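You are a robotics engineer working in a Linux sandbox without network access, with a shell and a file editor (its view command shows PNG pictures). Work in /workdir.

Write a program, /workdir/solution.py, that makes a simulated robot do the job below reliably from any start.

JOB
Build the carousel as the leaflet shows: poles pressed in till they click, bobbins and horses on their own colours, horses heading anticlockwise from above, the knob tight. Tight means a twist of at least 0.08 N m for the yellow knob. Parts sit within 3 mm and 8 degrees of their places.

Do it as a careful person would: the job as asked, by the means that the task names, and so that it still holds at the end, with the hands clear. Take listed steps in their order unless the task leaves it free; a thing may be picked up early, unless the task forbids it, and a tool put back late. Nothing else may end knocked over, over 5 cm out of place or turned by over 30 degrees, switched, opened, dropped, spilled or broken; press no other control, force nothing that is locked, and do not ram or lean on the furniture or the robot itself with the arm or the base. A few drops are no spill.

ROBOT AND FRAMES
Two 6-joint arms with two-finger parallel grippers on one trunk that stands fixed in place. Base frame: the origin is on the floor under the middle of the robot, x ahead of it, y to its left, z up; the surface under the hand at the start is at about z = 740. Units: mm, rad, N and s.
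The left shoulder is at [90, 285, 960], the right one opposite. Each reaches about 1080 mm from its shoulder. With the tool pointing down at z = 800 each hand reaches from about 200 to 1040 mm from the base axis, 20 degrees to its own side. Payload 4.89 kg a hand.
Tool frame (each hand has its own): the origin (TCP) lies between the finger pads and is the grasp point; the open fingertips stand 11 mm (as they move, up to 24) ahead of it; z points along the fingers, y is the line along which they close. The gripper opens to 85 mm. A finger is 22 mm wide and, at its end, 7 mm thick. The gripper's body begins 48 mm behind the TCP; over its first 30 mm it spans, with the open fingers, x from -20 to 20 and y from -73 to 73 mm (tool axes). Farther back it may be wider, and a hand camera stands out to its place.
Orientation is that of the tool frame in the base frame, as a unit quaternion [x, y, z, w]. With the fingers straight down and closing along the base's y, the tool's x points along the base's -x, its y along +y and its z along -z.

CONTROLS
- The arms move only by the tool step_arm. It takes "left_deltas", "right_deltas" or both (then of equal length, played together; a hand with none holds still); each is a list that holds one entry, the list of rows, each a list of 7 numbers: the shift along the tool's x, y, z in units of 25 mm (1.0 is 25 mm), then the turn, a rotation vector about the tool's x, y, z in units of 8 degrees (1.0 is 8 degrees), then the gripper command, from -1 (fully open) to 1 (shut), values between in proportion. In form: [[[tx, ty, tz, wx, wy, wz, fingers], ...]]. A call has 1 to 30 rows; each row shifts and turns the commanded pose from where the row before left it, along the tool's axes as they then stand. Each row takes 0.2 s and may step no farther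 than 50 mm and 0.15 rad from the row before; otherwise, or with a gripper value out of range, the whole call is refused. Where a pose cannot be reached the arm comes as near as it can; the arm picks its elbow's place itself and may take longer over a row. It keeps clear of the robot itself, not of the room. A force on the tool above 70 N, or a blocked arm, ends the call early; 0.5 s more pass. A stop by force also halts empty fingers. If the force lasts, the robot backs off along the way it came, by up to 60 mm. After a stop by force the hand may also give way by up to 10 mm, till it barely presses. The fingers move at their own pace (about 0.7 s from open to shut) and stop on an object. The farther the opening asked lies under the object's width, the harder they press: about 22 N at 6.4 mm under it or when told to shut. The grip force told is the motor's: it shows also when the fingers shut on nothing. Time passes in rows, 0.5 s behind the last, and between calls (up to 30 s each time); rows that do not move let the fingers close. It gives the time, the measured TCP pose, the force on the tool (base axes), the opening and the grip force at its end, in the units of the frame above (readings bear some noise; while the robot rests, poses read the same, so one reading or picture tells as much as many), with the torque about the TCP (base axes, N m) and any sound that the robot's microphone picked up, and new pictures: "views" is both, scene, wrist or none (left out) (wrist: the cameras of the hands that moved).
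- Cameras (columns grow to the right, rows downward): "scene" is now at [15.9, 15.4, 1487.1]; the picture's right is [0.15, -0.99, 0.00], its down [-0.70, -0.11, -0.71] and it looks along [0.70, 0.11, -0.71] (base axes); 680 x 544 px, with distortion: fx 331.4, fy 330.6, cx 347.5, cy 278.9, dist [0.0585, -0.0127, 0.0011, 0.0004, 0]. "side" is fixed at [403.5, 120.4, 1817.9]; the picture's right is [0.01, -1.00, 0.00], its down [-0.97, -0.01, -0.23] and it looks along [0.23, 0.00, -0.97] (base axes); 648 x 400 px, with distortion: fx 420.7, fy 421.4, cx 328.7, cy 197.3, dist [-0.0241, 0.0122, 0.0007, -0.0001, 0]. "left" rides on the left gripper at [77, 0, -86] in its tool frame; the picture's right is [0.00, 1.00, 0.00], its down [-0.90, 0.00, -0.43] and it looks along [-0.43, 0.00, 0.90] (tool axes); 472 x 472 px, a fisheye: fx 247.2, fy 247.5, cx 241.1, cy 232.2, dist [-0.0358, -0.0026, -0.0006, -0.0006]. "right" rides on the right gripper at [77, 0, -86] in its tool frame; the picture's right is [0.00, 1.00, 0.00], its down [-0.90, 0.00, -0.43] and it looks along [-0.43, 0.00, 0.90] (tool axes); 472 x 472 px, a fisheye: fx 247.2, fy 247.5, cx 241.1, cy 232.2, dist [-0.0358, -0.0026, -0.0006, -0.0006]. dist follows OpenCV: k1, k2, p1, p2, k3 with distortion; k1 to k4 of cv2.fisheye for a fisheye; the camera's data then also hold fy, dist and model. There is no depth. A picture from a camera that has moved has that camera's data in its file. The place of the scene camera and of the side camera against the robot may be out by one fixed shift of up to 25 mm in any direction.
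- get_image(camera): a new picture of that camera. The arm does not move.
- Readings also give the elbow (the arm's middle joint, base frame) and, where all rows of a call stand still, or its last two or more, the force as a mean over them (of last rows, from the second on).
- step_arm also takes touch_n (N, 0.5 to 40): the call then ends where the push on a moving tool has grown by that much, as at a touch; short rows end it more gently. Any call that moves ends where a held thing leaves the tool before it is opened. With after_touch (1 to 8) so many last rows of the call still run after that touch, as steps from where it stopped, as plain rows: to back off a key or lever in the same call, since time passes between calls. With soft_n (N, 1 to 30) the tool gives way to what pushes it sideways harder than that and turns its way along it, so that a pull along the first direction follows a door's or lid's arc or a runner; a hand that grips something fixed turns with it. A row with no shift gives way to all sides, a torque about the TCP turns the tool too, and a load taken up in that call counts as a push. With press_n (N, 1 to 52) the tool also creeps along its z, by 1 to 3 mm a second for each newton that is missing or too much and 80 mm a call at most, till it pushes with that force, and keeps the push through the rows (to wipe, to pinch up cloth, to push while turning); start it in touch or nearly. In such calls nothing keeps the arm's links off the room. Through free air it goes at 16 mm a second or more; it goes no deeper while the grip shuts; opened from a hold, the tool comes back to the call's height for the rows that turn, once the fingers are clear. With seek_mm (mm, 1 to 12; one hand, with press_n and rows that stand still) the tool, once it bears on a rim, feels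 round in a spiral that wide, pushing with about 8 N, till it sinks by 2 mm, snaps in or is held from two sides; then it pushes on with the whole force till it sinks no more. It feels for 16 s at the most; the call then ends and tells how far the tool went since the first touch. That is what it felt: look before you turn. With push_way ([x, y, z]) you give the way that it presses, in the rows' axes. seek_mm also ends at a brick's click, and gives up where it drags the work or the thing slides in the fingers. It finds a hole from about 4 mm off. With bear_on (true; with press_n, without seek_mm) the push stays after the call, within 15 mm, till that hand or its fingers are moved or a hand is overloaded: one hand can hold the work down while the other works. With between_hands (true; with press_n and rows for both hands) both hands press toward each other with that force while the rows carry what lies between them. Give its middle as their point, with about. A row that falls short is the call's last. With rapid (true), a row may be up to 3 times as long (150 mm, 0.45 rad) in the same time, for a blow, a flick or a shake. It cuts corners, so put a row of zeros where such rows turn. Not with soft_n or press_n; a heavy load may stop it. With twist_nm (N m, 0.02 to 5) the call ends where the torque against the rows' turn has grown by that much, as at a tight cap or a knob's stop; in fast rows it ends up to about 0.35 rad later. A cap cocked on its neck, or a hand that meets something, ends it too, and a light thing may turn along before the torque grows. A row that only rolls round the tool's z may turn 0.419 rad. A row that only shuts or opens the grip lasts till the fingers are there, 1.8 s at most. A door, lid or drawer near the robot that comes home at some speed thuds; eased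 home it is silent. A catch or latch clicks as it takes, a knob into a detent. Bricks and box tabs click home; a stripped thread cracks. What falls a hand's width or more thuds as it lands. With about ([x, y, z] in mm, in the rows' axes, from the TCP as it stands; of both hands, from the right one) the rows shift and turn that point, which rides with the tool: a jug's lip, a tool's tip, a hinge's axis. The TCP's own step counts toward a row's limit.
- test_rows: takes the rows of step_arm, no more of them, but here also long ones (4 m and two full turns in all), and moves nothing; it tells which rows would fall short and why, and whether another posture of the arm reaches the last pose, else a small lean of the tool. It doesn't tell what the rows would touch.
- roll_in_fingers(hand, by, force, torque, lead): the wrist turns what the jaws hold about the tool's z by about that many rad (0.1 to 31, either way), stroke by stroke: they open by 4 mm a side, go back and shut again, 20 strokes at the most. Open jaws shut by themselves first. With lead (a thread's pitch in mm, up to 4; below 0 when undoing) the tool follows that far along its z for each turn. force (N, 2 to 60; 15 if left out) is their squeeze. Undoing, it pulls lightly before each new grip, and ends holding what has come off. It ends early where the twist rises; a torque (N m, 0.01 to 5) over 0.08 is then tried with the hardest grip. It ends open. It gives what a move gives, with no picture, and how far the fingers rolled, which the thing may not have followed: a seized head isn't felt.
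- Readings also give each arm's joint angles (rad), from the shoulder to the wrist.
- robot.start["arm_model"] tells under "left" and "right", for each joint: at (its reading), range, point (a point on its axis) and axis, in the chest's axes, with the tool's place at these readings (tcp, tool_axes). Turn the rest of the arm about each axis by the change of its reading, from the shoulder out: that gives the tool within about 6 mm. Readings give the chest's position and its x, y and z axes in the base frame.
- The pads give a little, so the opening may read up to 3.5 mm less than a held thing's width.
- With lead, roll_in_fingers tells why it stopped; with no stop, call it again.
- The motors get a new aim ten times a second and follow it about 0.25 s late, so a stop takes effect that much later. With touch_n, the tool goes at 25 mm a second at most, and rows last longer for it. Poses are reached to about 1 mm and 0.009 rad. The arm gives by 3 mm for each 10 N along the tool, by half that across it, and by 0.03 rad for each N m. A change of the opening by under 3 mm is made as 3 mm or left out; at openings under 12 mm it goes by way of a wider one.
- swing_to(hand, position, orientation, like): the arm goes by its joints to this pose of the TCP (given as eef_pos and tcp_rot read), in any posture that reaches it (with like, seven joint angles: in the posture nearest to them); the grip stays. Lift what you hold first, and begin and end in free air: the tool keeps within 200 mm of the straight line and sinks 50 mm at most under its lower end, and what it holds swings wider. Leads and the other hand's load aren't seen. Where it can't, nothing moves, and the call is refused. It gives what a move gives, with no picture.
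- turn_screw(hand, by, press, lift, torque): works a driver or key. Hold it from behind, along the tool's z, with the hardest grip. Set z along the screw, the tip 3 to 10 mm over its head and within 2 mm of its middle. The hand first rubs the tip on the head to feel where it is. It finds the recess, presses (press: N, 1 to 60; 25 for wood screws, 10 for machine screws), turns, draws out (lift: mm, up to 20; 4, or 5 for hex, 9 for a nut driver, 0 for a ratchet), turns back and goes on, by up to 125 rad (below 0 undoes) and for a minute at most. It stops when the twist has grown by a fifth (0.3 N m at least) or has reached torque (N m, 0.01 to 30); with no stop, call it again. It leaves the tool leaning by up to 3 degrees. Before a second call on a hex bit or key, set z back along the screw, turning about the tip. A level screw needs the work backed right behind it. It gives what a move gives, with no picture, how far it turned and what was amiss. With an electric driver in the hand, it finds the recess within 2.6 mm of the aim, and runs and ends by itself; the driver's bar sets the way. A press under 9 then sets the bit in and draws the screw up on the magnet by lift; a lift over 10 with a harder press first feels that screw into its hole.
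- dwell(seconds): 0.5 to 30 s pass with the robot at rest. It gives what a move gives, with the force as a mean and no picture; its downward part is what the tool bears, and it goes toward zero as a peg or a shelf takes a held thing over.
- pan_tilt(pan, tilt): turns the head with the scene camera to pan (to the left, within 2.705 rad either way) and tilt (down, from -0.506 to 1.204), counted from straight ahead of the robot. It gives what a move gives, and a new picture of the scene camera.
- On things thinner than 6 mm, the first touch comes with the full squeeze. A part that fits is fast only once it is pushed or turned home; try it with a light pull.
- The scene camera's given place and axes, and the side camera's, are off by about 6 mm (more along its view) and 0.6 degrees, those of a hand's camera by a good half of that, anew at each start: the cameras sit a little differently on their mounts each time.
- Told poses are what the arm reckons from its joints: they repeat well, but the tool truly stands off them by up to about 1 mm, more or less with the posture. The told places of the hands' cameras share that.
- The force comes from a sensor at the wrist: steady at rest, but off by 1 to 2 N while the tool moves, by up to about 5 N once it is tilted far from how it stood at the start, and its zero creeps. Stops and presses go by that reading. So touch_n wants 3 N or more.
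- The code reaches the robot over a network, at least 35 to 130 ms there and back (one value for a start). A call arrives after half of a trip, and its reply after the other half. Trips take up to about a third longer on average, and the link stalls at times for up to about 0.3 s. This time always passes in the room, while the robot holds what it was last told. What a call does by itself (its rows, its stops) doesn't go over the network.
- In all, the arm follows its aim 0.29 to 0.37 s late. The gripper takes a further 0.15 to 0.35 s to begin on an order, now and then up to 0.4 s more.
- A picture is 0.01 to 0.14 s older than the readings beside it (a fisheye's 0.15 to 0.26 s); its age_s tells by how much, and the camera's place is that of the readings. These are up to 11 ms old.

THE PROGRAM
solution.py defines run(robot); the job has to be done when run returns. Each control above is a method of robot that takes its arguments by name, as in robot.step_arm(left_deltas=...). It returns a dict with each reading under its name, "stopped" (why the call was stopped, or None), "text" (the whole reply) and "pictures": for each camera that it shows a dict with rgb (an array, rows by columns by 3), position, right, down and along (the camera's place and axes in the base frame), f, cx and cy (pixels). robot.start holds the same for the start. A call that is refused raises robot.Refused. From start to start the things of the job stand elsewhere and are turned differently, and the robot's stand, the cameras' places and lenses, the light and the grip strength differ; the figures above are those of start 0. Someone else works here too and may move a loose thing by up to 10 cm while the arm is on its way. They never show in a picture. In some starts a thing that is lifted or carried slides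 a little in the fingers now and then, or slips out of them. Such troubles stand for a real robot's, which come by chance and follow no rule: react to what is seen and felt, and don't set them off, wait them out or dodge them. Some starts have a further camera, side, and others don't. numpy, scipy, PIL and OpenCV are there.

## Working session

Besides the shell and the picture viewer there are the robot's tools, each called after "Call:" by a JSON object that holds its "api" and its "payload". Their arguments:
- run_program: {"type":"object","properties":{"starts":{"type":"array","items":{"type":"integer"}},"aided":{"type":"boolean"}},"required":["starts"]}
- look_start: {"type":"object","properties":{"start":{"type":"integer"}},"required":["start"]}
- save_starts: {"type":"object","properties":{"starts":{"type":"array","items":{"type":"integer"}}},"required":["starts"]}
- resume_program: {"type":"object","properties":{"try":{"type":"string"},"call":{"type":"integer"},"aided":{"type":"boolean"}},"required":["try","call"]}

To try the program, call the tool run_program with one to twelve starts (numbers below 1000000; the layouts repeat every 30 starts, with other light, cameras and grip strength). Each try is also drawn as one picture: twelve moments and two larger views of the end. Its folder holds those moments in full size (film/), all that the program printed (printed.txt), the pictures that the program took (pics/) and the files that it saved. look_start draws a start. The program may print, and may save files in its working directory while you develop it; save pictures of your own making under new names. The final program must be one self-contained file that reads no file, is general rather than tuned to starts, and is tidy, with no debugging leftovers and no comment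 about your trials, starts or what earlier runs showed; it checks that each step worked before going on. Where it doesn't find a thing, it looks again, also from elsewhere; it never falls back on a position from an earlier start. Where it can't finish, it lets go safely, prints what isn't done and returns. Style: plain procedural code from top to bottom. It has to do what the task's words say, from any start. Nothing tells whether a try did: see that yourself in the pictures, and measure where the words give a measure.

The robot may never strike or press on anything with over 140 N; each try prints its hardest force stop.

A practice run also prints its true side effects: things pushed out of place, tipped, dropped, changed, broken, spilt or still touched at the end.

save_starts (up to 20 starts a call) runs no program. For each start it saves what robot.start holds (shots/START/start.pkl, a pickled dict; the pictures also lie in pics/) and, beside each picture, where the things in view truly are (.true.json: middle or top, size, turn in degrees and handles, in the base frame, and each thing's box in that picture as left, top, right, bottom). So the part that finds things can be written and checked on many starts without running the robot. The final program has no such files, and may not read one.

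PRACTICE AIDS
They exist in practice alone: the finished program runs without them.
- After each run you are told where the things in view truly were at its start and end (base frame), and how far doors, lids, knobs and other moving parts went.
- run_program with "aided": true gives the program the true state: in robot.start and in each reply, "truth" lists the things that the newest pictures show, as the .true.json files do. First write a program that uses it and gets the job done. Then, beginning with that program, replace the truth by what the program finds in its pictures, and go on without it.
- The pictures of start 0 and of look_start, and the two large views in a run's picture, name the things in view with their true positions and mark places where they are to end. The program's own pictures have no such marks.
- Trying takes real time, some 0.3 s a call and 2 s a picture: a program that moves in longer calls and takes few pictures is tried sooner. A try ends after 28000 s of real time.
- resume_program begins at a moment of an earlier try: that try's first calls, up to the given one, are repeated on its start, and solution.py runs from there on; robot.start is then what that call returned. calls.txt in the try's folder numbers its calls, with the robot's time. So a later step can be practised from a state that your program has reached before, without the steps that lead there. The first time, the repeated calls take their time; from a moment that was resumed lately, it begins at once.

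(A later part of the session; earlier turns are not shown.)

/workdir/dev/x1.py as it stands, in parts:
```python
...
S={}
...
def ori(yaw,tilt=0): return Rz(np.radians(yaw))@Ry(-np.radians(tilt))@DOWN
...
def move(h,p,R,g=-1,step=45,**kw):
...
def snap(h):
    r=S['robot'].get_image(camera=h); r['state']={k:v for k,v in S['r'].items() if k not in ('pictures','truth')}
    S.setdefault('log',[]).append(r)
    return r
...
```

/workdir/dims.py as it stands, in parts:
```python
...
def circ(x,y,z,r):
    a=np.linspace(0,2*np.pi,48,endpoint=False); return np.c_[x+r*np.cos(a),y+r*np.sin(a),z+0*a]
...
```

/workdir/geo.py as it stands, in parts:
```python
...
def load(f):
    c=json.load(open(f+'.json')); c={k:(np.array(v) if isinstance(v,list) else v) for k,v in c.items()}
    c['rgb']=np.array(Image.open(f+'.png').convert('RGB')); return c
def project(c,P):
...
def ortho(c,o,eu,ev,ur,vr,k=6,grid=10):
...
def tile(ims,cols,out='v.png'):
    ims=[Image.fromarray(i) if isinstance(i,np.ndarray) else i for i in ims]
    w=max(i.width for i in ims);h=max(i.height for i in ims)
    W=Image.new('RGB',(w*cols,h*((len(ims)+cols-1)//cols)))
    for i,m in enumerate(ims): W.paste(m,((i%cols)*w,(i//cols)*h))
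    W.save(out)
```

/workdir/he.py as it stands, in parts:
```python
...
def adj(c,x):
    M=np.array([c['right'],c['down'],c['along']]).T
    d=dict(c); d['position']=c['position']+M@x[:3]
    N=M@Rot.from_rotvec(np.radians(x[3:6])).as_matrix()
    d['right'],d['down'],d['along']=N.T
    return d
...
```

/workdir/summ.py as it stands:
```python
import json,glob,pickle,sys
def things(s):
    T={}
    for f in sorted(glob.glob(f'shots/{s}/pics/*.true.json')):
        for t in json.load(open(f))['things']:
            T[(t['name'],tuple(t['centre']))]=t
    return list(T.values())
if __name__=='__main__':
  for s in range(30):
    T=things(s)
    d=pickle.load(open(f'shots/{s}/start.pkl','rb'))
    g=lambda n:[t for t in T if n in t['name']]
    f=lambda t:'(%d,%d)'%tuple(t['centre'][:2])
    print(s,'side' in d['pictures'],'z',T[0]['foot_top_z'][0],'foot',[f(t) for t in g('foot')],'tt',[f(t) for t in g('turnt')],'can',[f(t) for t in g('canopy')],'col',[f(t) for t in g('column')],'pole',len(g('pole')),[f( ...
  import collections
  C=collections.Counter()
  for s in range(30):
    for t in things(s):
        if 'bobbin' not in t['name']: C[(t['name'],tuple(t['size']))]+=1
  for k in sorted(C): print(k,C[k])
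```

View /workdir/v.png

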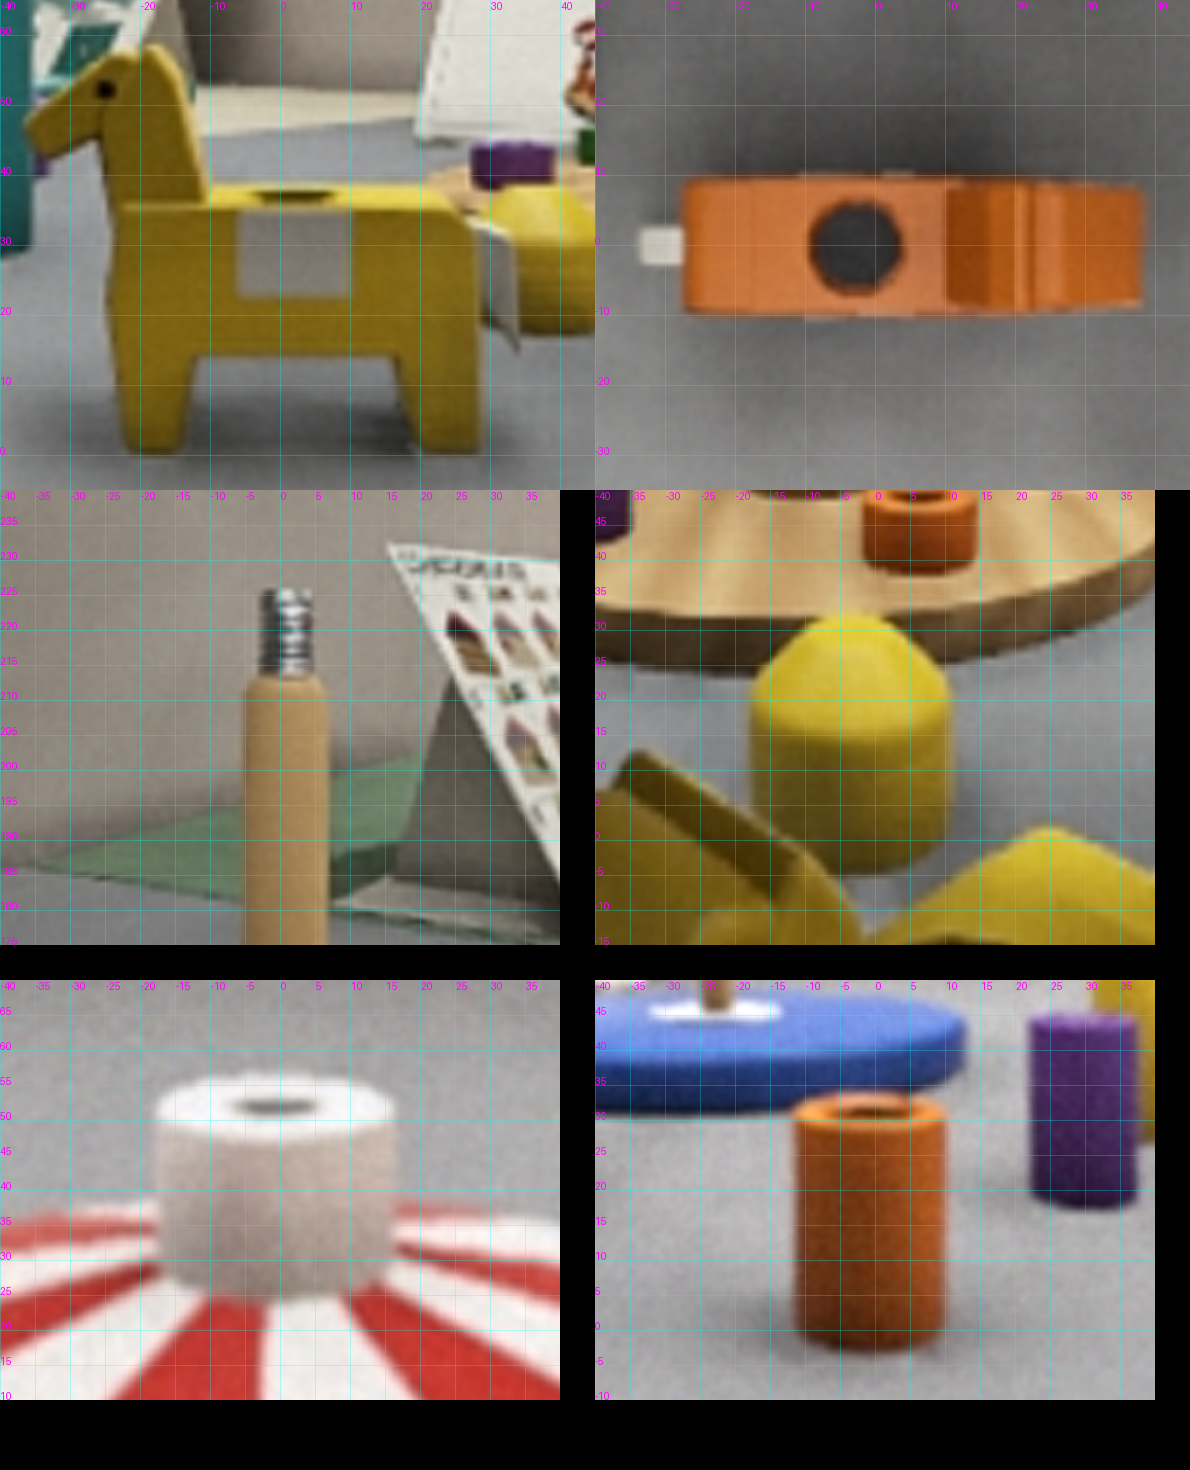

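```bash
cd /workdir; cat > cols.py <<'E'
from geo import *
from summ import things
import collections
St=collections.defaultdict(list);G=[]
ims=[]
for s in range(30):
    T=things(s)
    for cam in ('left','right','scene'):
        c=load(f'shots/{s}/pics/000_{cam}'); H,W=c['rgb'].shape[:2]
        X,Y=np.mgrid[480:900:8,-450:450:8]; uv=project(c,np.stack([X,Y,740+0*X],-1).reshape(-1,3))
        def ok(uv): return (np.hypot(*(uv-236).T)<215)&(uv[:,1]<262) if cam!='scene' else (uv[:,0]>0)&(uv[:,0]<W-1)&(uv[:,1]>0)&(uv[:,1]<H-1)
        uv=uv[ok(uv)].round().astype(int); px=cv2.blur(c['rgb'],(3,3))[uv[:,1],uv[:,0]].astype(float)+1
        ch=px/px.mean(1,keepdims=True); g=np.median(ch,0)
        for r in (.1,.04): m=np.abs(ch-g).max(1)<r; g=np.median(ch[m],0)
        lv=np.median(px[m].mean(1)); G.append([*g,lv])
        im=c['rgb'].astype(np.float32)/(g*lv).astype(np.float32); hsv=cv2.cvtColor(im,cv2.COLOR_RGB2HSV)
        if cam=='scene':
            if s%2==0: ims.append(c['rgb'][90:380,130:560])
            continue
        St['table']+=list(hsv[uv[m,1],uv[m,0]][::20])
        for t in T:
            rng=np.random.default_rng(0); n=t['name']; p=rng.uniform(-1,1,(60,3))*[5,5,6]+t['centre']
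            if 'horse' in n:
                a=np.radians(t['yaw']); p=np.array(t['centre'])+np.outer(rng.uniform(-22,22,60),[np.cos(a),np.sin(a),0])+rng.uniform(-4,4,(60,3))
            if 'foot' in n or 'turnt' in n or 'canopy' in n: p=rng.uniform(-1,1,(60,3))*[45,45,0]+[*t['centre'][:2],755]
            if 'pole' in n: p=rng.uniform(-1,1,(60,3))*[2,2,25]+t['centre']+[0,0,30]
            uv=project(c,p); uv=uv[ok(uv)].round().astype(int); v=hsv[uv[:,1],uv[:,0]]
            if 'pole' not in n: St[n+' w']+=list(v[(v[:,1]<.2)]) if 'canopy' in n else []; v=v[(v[:,1]>.25)&(v[:,2]>.25)]
            St[n]+=list(v)
np.set_printoptions(precision=2,suppress=True,linewidth=200)
print(np.percentile(G,[0,50,100],axis=0))
for n in sorted(St):
    v=np.array(St[n])
    if len(v):
        v[:,0]=(v[:,0]+30)%360-30
        print(n.ljust(20),*[np.percentile(v[:,i],[3,15,50,85,97]).round(2 if i else 0) for i in range(3)])
tile([cv2.resize(i,None,fx=.75,fy=.75,interpolation=cv2.INTER_AREA) for i in ims],4)
E
python3 cols.py
```

```text
[[  0.97   0.96   0.91 127.5 ]
 [  1.03   1.     0.97 169.67]
 [  1.09   1.02   1.04 221.33]]
carousel foot        [ 29. 220. 222. 223. 225.] [0.34 0.52 0.63 0.67 0.7 ] [0.83 1.04 1.15 1.22 1.26]
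carousel turntable   [31. 34. 37. 41. 48.] [0.29 0.35 0.41 0.46 0.6 ] [0.86 1.16 1.28 1.38 1.46]
centre column        [177. 178. 180. 181. 183.] [0.39 0.5  0.66 0.69 0.72] [0.49 0.54 0.63 1.02 1.2 ]
green bobbin         [112. 116. 119. 122. 124.] [0.28 0.34 0.45 0.55 0.73] [0.28 0.36 0.51 0.82 1.  ]
green horse          [112. 117. 120. 122. 124.] [0.27 0.32 0.41 0.56 0.64] [0.33 0.53 0.83 1.04 1.15]
orange bobbin        [14. 21. 24. 27. 30.] [0.42 0.52 0.71 0.83 1.  ] [0.34 0.51 0.82 1.18 1.32]
orange horse         [17. 22. 26. 30. 36.] [0.35 0.53 0.67 0.84 1.  ] [0.4  0.73 1.14 1.38 1.5 ]
purple bobbin        [267. 269. 271. 274. 277.] [0.33 0.39 0.5  0.56 0.63] [0.33 0.43 0.54 0.84 0.98]
purple horse         [267. 269. 271. 273. 275.] [0.32 0.39 0.48 0.6  0.72] [0.28 0.5  0.82 1.05 1.11]
red bobbin           [-1.  1.  2.  4.  9.] [0.33 0.46 0.61 0.82 1.  ] [0.29 0.41 0.69 0.99 1.14]
red horse            [0. 2. 3. 3. 5.] [0.39 0.5  0.64 0.78 1.  ] [0.3  0.62 0.97 1.21 1.28]
striped canopy       [ 1.  2.  3.  5. 31.] [0.28 0.36 0.53 0.71 0.78] [0.9  1.03 1.17 1.28 1.36]
striped canopy w     [-14.   5.  51. 212. 252.] [0.01 0.01 0.05 0.13 0.18] [0.92 1.23 1.4  1.49 1.58]
table                [-18.  23. 148. 256. 318.] [0.   0.   0.01 0.02 0.04] [0.78 0.91 1.   1.06 1.29]
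white pole           [ 24.  28.  33.  40. 199.] [0.01 0.05 0.1  0.14 0.18] [0.84 0.88 0.97 1.08 1.35]
yellow bobbin        [38. 43. 46. 51. 57.] [0.38 0.5  0.73 0.82 1.  ] [0.34 0.67 0.88 1.21 1.37]
yellow horse         [41. 46. 50. 56. 64.] [0.34 0.46 0.62 0.82 1.  ] [0.4  0.8  1.21 1.38 1.5 ]
```

View /workdir/v.png

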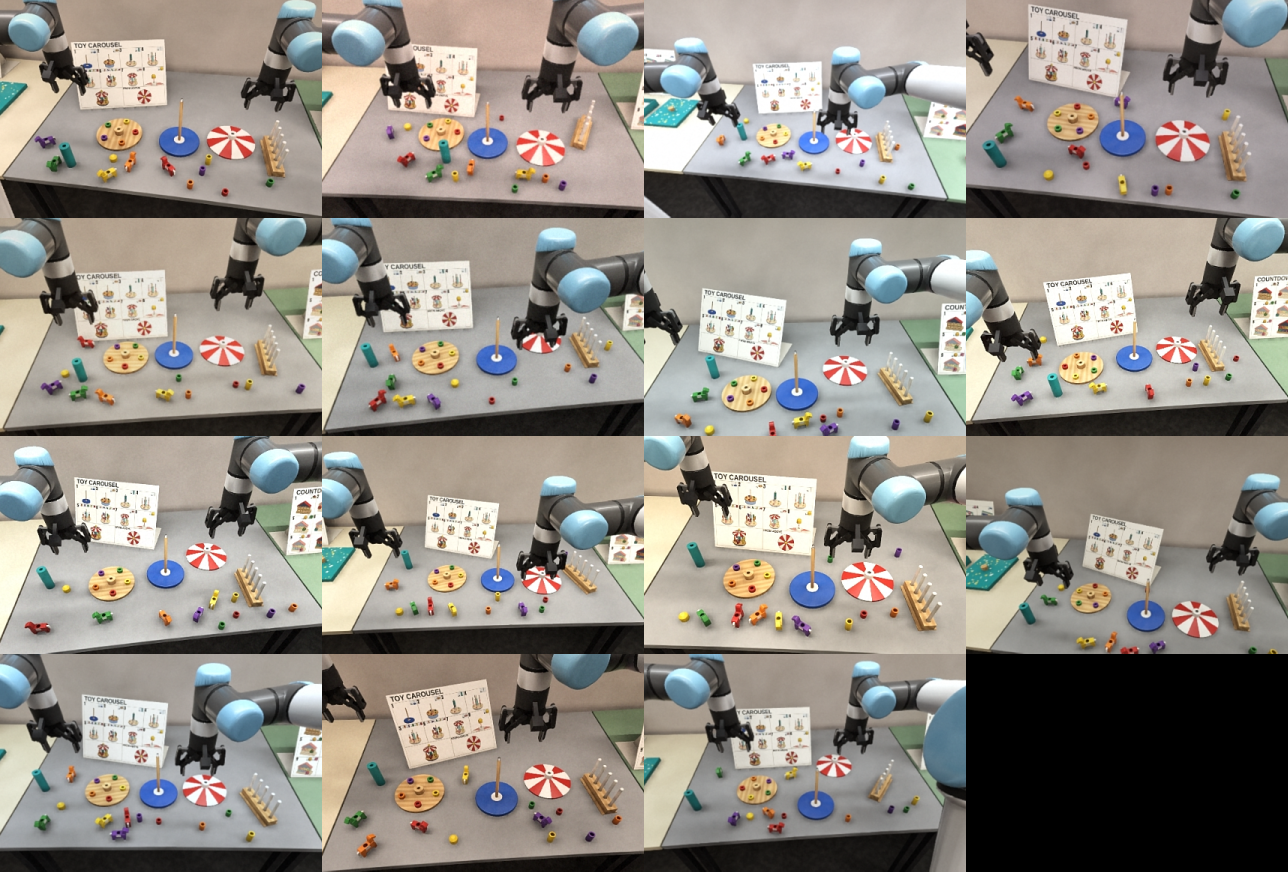

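```bash
cd /workdir; cat > dims3.py <<'E'
from dims import *
xl,xr=pickle.load(open('cal7.pkl','rb'))
L=lambda n,P=P:adj(load(P+n+'_left'),xl); Rr=lambda n,P=P:adj(load(P+n+'_right'),xr)
f=lambda u,v:(471.5-(30+u/1.8),471.5-(130+v/1.8))
a,b=L('007'),L('013')
pts=[tri([(a,f(*p)),(b,f(q[0]-741,q[1]))]) for p,q in [((336,178),(896,180)),((566,178),(1128,178)),((337,384),(902,381)),((558,383),(904,383)),((536,520),(929,520))]]
print(np.array(pts))
c=L('002','runs/005_start0/pics/')
print(onz(c,np.array([(196,247),(599,231)])/1.6,742))
v=pts[1]-pts[4]; e=np.array([-0.24,0.97,0]); v-=e*(v@e); v/=np.linalg.norm(v); print(v)
def side(c,o,ur,vr,k):
    d=np.array(o)-c['position']; e=np.array([d[1],-d[0],0]); e/=np.linalg.norm(e)
    return ortho(c,o,e,[0,0,1],ur,vr,k,5 if k>5 else 10)
E=lambda a:np.array([np.cos(np.radians(a)),np.sin(np.radians(a)),0])
def foot(p):
    x,y,R,h,rw,hw=p
    return np.array([circ(x,y,740+h,R),circ(x,y,740+hw,rw)])
tile([ortho(c,pts[4],-e,v,(-290,290),(-40,340),1,50),
 ortho(Rr('167'),[714,-328.5,768],E(2),E(92),(-110,110),(-50,50),2.7),
 ortho(Rr('161'),np.array([714,-328.5,740])+E(92)*19,E(2),[0,0,1],(-110,110),(-20,60),2.7),
 ortho(Rr('156'),np.array([714,-328.5,740])-E(2)*95,E(92),[0,0,1],(-50,50),(-10,50),6),
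 side(L('088'),[567,440,740],(-50,50),(-10,115),3),
 ortho(L('100'),[744,40,758],E(0),E(90),(-95,95),(-95,30),3),
 ],2)
for c in (Rr('173'),L('076')):
    d=np.array([744,40,740])-c['position'];d[2]=0;d/=np.linalg.norm(d)
    z=np.arange(-4,30,2.);uv=project(c,np.array([744,40,740])-85*d+z[:,None]*[0,0,1]);print([(int(k),int(map_coordinates(c['rgb'][...,2],[[v],[u]],order=1)[0])) for k,(u,v) in zip(z,uv)])
E
python3 dims3.py
cat > dev/e3.py <<'E'
def run(robot):
    S['robot']=robot; S['r']=robot.start
    for h,s in (('left',1),('right',-1)): move(h,[420,600*s,1100],ori(0,0))
    r=robot.pan_tilt(pan=0.0,tilt=0.8); r['state']=S['r']; S['log']=[r]
    for h,s in (('left',1),('right',-1)):
        for x,y in ((590,370),(835,350),(690,80)):
            move(h,[x,y*s,1060],ori(0,0)); snap(h)
        if s>0: move(h,[420,600*s,1100],ori(0,0))
    pickle.dump(S['log'],open('log.pkl','wb'))
E
cat dev/x1.py dev/e3.py > solution.py
```

```text
[[1202.86  509.14  817.21]
 [1263.18  290.54  814.09]
 [1106.56  485.97  646.02]
 [ 987.97  339.86  823.24]
 [ 948.03  329.55  751.69]]
[[998.01 121.31 742.  ]
 [896.97 535.58 742.  ]]
[0.95 0.23 0.21]
[(-4, 184), (-2, 185), (0, 166), (2, 86), (4, 61), (6, 80), (8, 86), (10, 97), (12, 104), (14, 125), (16, 166), (18, 210), (20, 229), (22, 229), (24, 220), (26, 197), (28, 206)]
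[(-4, 99), (-2, 103), (0, 106), (2, 111), (4, 116), (6, 118), (8, 120), (10, 122), (12, 124), (14, 128), (16, 130), (18, 132), (20, 130), (22, 123), (24, 103), (26, 87), (28, 91)]
```

View /workdir/v.png

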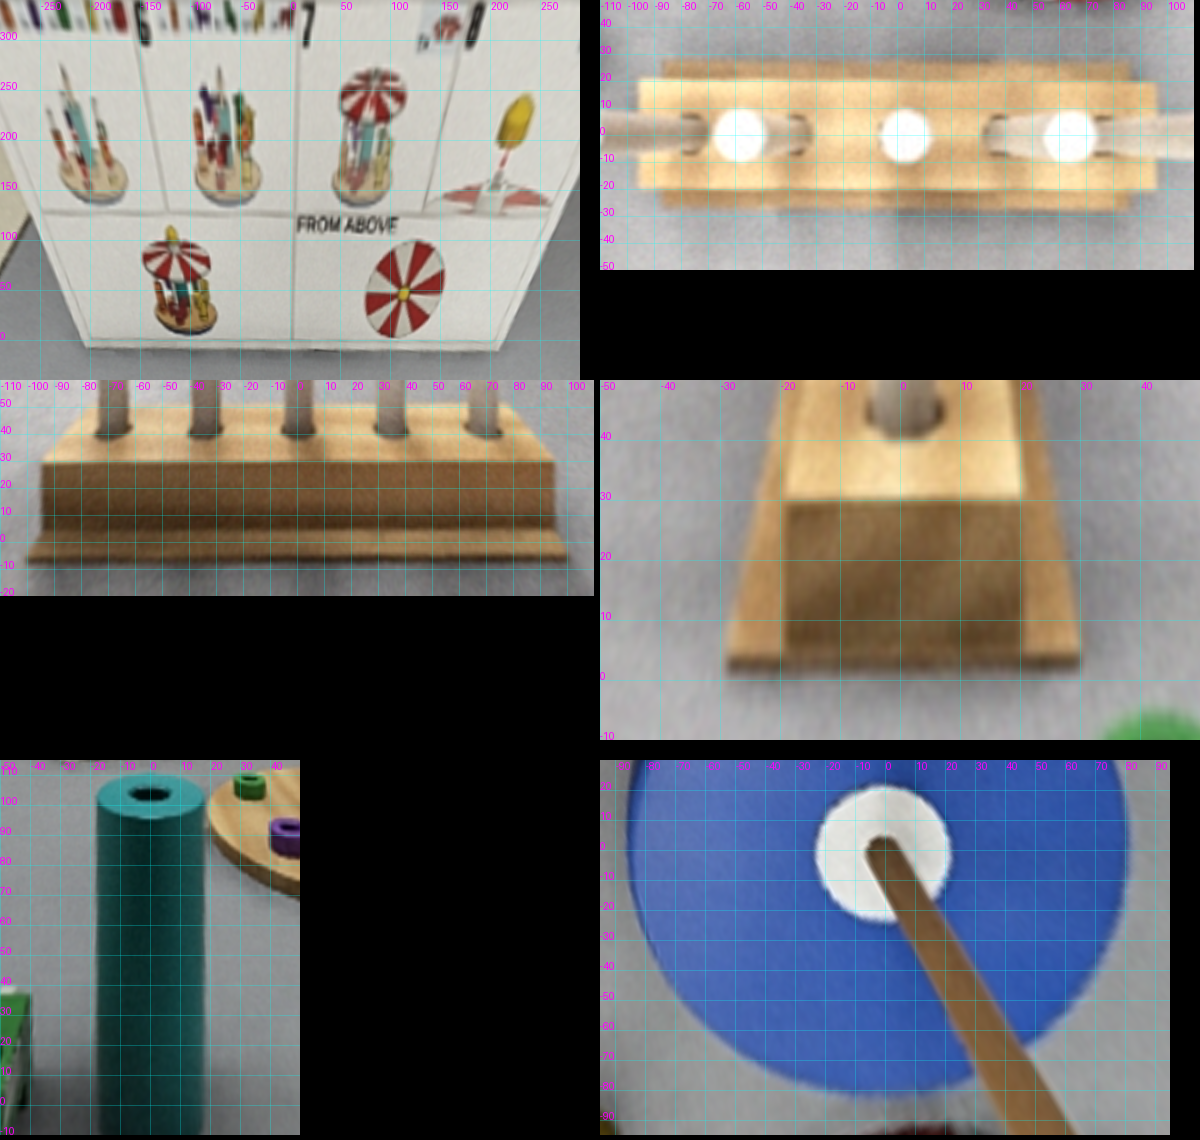

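Call:
{"api": "run_program", "payload": {"starts": [2,4,8,13,21], "aided": true}}

```text
start 2: the program ran to its end; ended at 24 s after 16 calls; force stops 0; side effects: none; picture: runs/008_start2/film.png
truly, at the start (base frame, mm): carousel foot middle [688.0, 21.0, 853.0], turned -92.0 degrees; carousel turntable middle [734.0, 224.0, 758.0], turned 2.0 degrees; centre column middle [592.0, 179.0, 792.0], turned 31.0 degrees; red bobbin middle [846.0, -38.0, 750.0], turned 129.0 degrees; red horse middle [573.0, 327.0, 769.0], turned 148.0 degrees; yellow bobbin middle [503.0, 130.0, 761.0], turned 126.0 degrees; yellow horse middle [523.0, -121.0, 769.0], turned -94.0 degrees; green bobbin middle [467.0, -86.0, 753.0], turned 109.0 degrees; green horse middle [508.0, 206.0, 769.0], turned -57.0 degrees; purple bobbin middle [485.0, -253.0, 758.0], turned -177.0 degrees; purple horse middle [719.0, 439.0, 769.0], turned -160.0 degrees; orange bobbin middle [514.0, -197.0, 755.0], turned -11.0 degrees; orange horse middle [545.0, 76.0, 769.0], turned 175.0 degrees; striped canopy middle [678.0, -199.0, 766.0], turned 179.0 degrees; white pole middle [698.0, -356.0, 805.0], turned -113.0 degrees; white pole middle [733.0, -371.0, 805.0], turned -113.0 degrees
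truly, at the end (base frame, mm): carousel foot middle [688.0, 21.0, 853.0], turned -92.0 degrees; carousel turntable middle [734.0, 224.0, 758.0], turned 2.0 degrees; centre column middle [592.0, 179.0, 792.0], turned 31.0 degrees; red bobbin middle [846.0, -38.0, 750.0], turned 129.0 degrees; red horse middle [573.0, 327.0, 769.0], turned 148.0 degrees; yellow bobbin middle [503.0, 130.0, 761.0], turned 126.0 degrees; yellow horse middle [523.0, -121.0, 769.0], turned -94.0 degrees; green bobbin middle [467.0, -86.0, 753.0], turned 109.0 degrees; green horse middle [508.0, 206.0, 769.0], turned -57.0 degrees; purple bobbin middle [485.0, -253.0, 758.0], turned -177.0 degrees; purple horse middle [719.0, 439.0, 769.0], turned -160.0 degrees; orange bobbin middle [514.0, -197.0, 755.0], turned -11.0 degrees; orange horse middle [545.0, 76.0, 769.0], turned 175.0 degrees; striped canopy middle [678.0, -199.0, 766.0], turned 179.0 degrees; white pole middle [698.0, -356.0, 805.0], turned -113.0 degrees; white pole middle [733.0, -371.0, 805.0], turned -113.0 degrees

start 4: the program ran to its end; ended at 24 s after 16 calls; force stops 0; side effects: none; picture: runs/008_start4/film.png
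truly, at the start (base frame, mm): carousel foot middle [738.0, 52.0, 853.0], turned -97.0 degrees; carousel turntable middle [770.0, 289.0, 758.0], turned -67.0 degrees; centre column middle [731.0, 452.0, 792.0], turned -103.0 degrees; red bobbin middle [554.0, -80.0, 750.0], turned 125.0 degrees; red horse middle [580.0, 263.0, 769.0], turned 129.0 degrees; yellow bobbin middle [523.0, -275.0, 761.0], turned -46.0 degrees; yellow horse middle [558.0, 78.0, 769.0], turned 113.0 degrees; green bobbin middle [509.0, -396.0, 753.0], turned -122.0 degrees; green horse middle [565.0, 380.0, 769.0], turned -36.0 degrees; purple bobbin middle [611.0, -196.0, 758.0], turned 154.0 degrees; purple horse middle [616.0, 172.0, 769.0], turned -91.0 degrees; orange bobbin middle [743.0, -386.0, 755.0], turned 11.0 degrees; orange horse middle [684.0, 558.0, 769.0], turned -170.0 degrees; striped canopy middle [781.0, -165.0, 766.0], turned -96.0 degrees; white pole middle [664.0, -320.0, 805.0], turned -90.0 degrees; white pole middle [702.0, -320.0, 805.0], turned -90.0 degrees
truly, at the end (base frame, mm): carousel foot middle [738.0, 52.0, 853.0], turned -97.0 degrees; carousel turntable middle [770.0, 289.0, 758.0], turned -67.0 degrees; centre column middle [731.0, 452.0, 792.0], turned -103.0 degrees; red bobbin middle [554.0, -80.0, 750.0], turned 125.0 degrees; red horse middle [580.0, 263.0, 769.0], turned 129.0 degrees; yellow bobbin middle [523.0, -275.0, 761.0], turned -46.0 degrees; yellow horse middle [558.0, 78.0, 769.0], turned 113.0 degrees; green bobbin middle [509.0, -396.0, 753.0], turned -122.0 degrees; green horse middle [565.0, 380.0, 769.0], turned -36.0 degrees; purple bobbin middle [611.0, -196.0, 758.0], turned 154.0 degrees; purple horse middle [616.0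, 172.0, 769.0], turned -91.0 degrees; orange bobbin middle [743.0, -386.0, 755.0], turned 11.0 degrees; orange horse middle [684.0, 558.0, 769.0], turned -170.0 degrees; striped canopy middle [781.0, -165.0, 766.0], turned -96.0 degrees; white pole middle [664.0, -320.0, 805.0], turned -90.0 degrees; white pole middle [702.0, -320.0, 805.0], turned -90.0 degrees

start 8: the program ran to its end; ended at 25 s after 16 calls; force stops 0; side effects: none; picture: runs/008_start8/film.png
truly, at the start (base frame, mm): carousel foot middle [784.0, -90.0, 853.0], turned 84.0 degrees; carousel turntable middle [789.0, 121.0, 758.0], turned -90.0 degrees; centre column middle [678.0, 289.0, 792.0], turned -98.0 degrees; red bobbin middle [598.0, -312.0, 750.0], turned 27.0 degrees; red horse middle [877.0, 302.0, 769.0], turned 81.0 degrees; yellow bobbin middle [584.0, -355.0, 761.0], turned -92.0 degrees; yellow horse middle [558.0, -30.0, 769.0], turned -117.0 degrees; green bobbin middle [644.0, -95.0, 753.0], turned 24.0 degrees; green horse middle [585.0, 283.0, 769.0], turned -80.0 degrees; purple bobbin middle [555.0, -540.0, 758.0], turned 128.0 degrees; purple horse middle [626.0, 386.0, 769.0], turned 129.0 degrees; orange bobbin middle [558.0, -121.0, 755.0], turned 15.0 degrees; orange horse middle [560.0, 183.0, 769.0], turned 65.0 degrees; striped canopy middle [804.0, -308.0, 766.0], turned -83.0 degrees; white pole middle [661.0, -467.0, 805.0], turned -100.0 degrees; white pole middle [699.0, -474.0, 805.0], turned -100.0 degrees
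truly, at the end (base frame, mm): carousel foot middle [784.0, -90.0, 853.0], turned 84.0 degrees; carousel turntable middle [789.0, 121.0, 758.0], turned -90.0 degrees; centre column middle [678.0, 289.0, 792.0], turned -98.0 degrees; red bobbin middle [598.0, -312.0, 750.0], turned 27.0 degrees; red horse middle [877.0, 302.0, 769.0], turned 81.0 degrees; yellow bobbin middle [584.0, -355.0, 761.0], turned -92.0 degrees; yellow horse middle [558.0, -30.0, 769.0], turned -117.0 degrees; green bobbin middle [644.0, -95.0, 753.0], turned 24.0 degrees; green horse middle [585.0, 283.0, 769.0], turned -80.0 degrees; purple bobbin middle [555.0, -540.0, 758.0], turned 128.0 degrees; purple horse middle [626.0, 386.0, 769.0], turned 129.0 degrees; orange bobbin middle [558.0, -121.0, 755.0], turned 15.0 degrees; orange horse middle [560.0, 183.0, 769.0], turned 65.0 degrees; striped canopy middle [804.0, -308.0, 766.0], turned -83.0 degrees; white pole middle [661.0, -467.0, 805.0], turned -100.0 degrees; white pole middle [699.0, -474.0, 805.0], turned -100.0 degrees

start 13: the program ran to its end; ended at 27 s after 16 calls; force stops 0; side effects: none; picture: runs/008_start13/film.png
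truly, at the start (base frame, mm): carousel foot middle [698.0, 15.0, 853.0], turned 3.0 degrees; carousel turntable middle [771.0, 280.0, 758.0], turned 173.0 degrees; centre column middle [833.0, 434.0, 792.0], turned -132.0 degrees; red bobbin middle [658.0, -135.0, 750.0], turned -64.0 degrees; red horse middle [620.0, 256.0, 769.0], turned 100.0 degrees; yellow bobbin middle [893.0, -320.0, 761.0], turned 167.0 degrees; yellow horse middle [681.0, 473.0, 769.0], turned 69.0 degrees; green bobbin middle [808.0, -221.0, 753.0], turned -154.0 degrees; green horse middle [569.0, 349.0, 769.0], turned 141.0 degrees; purple bobbin middle [677.0, -179.0, 758.0], turned 149.0 degrees; purple horse middle [553.0, 198.0, 769.0], turned -89.0 degrees; orange bobbin middle [548.0, 52.0, 755.0], turned -124.0 degrees; orange horse middle [549.0, 475.0, 769.0], turned -74.0 degrees; striped canopy middle [982.0, -85.0, 766.0], turned -123.0 degrees; white pole middle [665.0, -350.0, 805.0], turned -96.0 degrees; white pole middle [702.0, -354.0, 805.0], turned -96.0 degrees
truly, at the end (base frame, mm): carousel foot middle [698.0, 15.0, 853.0], turned 3.0 degrees; carousel turntable middle [771.0, 280.0, 758.0], turned 173.0 degrees; centre column middle [833.0, 434.0, 792.0], turned -132.0 degrees; red bobbin middle [658.0, -135.0, 750.0], turned -64.0 degrees; red horse middle [620.0, 256.0, 769.0], turned 100.0 degrees; yellow bobbin middle [893.0, -320.0, 761.0], turned 167.0 degrees; yellow horse middle [681.0, 473.0, 769.0], turned 69.0 degrees; green bobbin middle [808.0, -221.0, 753.0], turned -154.0 degrees; green horse middle [569.0, 349.0, 769.0], turned 141.0 degrees; purple bobbin middle [677.0, -179.0, 758.0], turned 149.0 degrees; purple horse middle [553.0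, 198.0, 769.0], turned -89.0 degrees; orange bobbin middle [548.0, 52.0, 755.0], turned -124.0 degrees; orange horse middle [549.0, 475.0, 769.0], turned -74.0 degrees; striped canopy middle [982.0, -85.0, 766.0], turned -123.0 degrees; white pole middle [665.0, -350.0, 805.0], turned -96.0 degrees; white pole middle [702.0, -354.0, 805.0], turned -96.0 degrees

start 21: the program ran to its end; ended at 25 s after 16 calls; force stops 0; side effects: none; picture: runs/008_start21/film.png
truly, at the start (base frame, mm): carousel foot middle [780.0, -135.0, 853.0], turned -90.0 degrees; carousel turntable middle [793.0, 113.0, 758.0], turned 91.0 degrees; centre column middle [933.0, 324.0, 792.0], turned -150.0 degrees; red bobbin middle [572.0, -469.0, 750.0], turned 52.0 degrees; red horse middle [615.0, -264.0, 769.0], turned -117.0 degrees; yellow bobbin middle [804.0, -402.0, 761.0], turned 149.0 degrees; yellow horse middle [605.0, -71.0, 769.0], turned -94.0 degrees; green bobbin middle [731.0, -299.0, 753.0], turned 171.0 degrees; green horse middle [740.0, 332.0, 769.0], turned 20.0 degrees; purple bobbin middle [653.0, -451.0, 758.0], turned -116.0 degrees; purple horse middle [627.0, 33.0, 769.0], turned -132.0 degrees; orange bobbin middle [549.0, -137.0, 755.0], turned 164.0 degrees; orange horse middle [591.0, 163.0, 769.0], turned 135.0 degrees; striped canopy middle [979.0, -349.0, 766.0], turned -7.0 degrees; white pole middle [658.0, -534.0, 805.0], turned -111.0 degrees; white pole middle [693.0, -547.0, 805.0], turned -111.0 degrees
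truly, at the end (base frame, mm): carousel foot middle [780.0, -135.0, 853.0], turned -90.0 degrees; carousel turntable middle [793.0, 113.0, 758.0], turned 91.0 degrees; centre column middle [933.0, 324.0, 792.0], turned -150.0 degrees; red bobbin middle [572.0, -469.0, 750.0], turned 52.0 degrees; red horse middle [615.0, -264.0, 769.0], turned -117.0 degrees; yellow bobbin middle [804.0, -402.0, 761.0], turned 149.0 degrees; yellow horse middle [605.0, -71.0, 769.0], turned -94.0 degrees; green bobbin middle [731.0, -299.0, 753.0], turned 171.0 degrees; green horse middle [740.0, 332.0, 769.0], turned 20.0 degrees; purple bobbin middle [653.0, -451.0, 758.0], turned -116.0 degrees; purple horse middle [627.0, 33.0, 769.0], turned -132.0 degrees; orange bobbin middle [549.0, -137.0, 755.0], turned 164.0 degrees; orange horse middle [591.0, 163.0, 769.0], turned 135.0 degrees; striped canopy middle [979.0, -349.0, 766.0], turned -7.0 degrees; white pole middle [658.0, -534.0, 805.0], turned -111.0 degrees; white pole middle [693.0, -547.0, 805.0], turned -111.0 degrees
```

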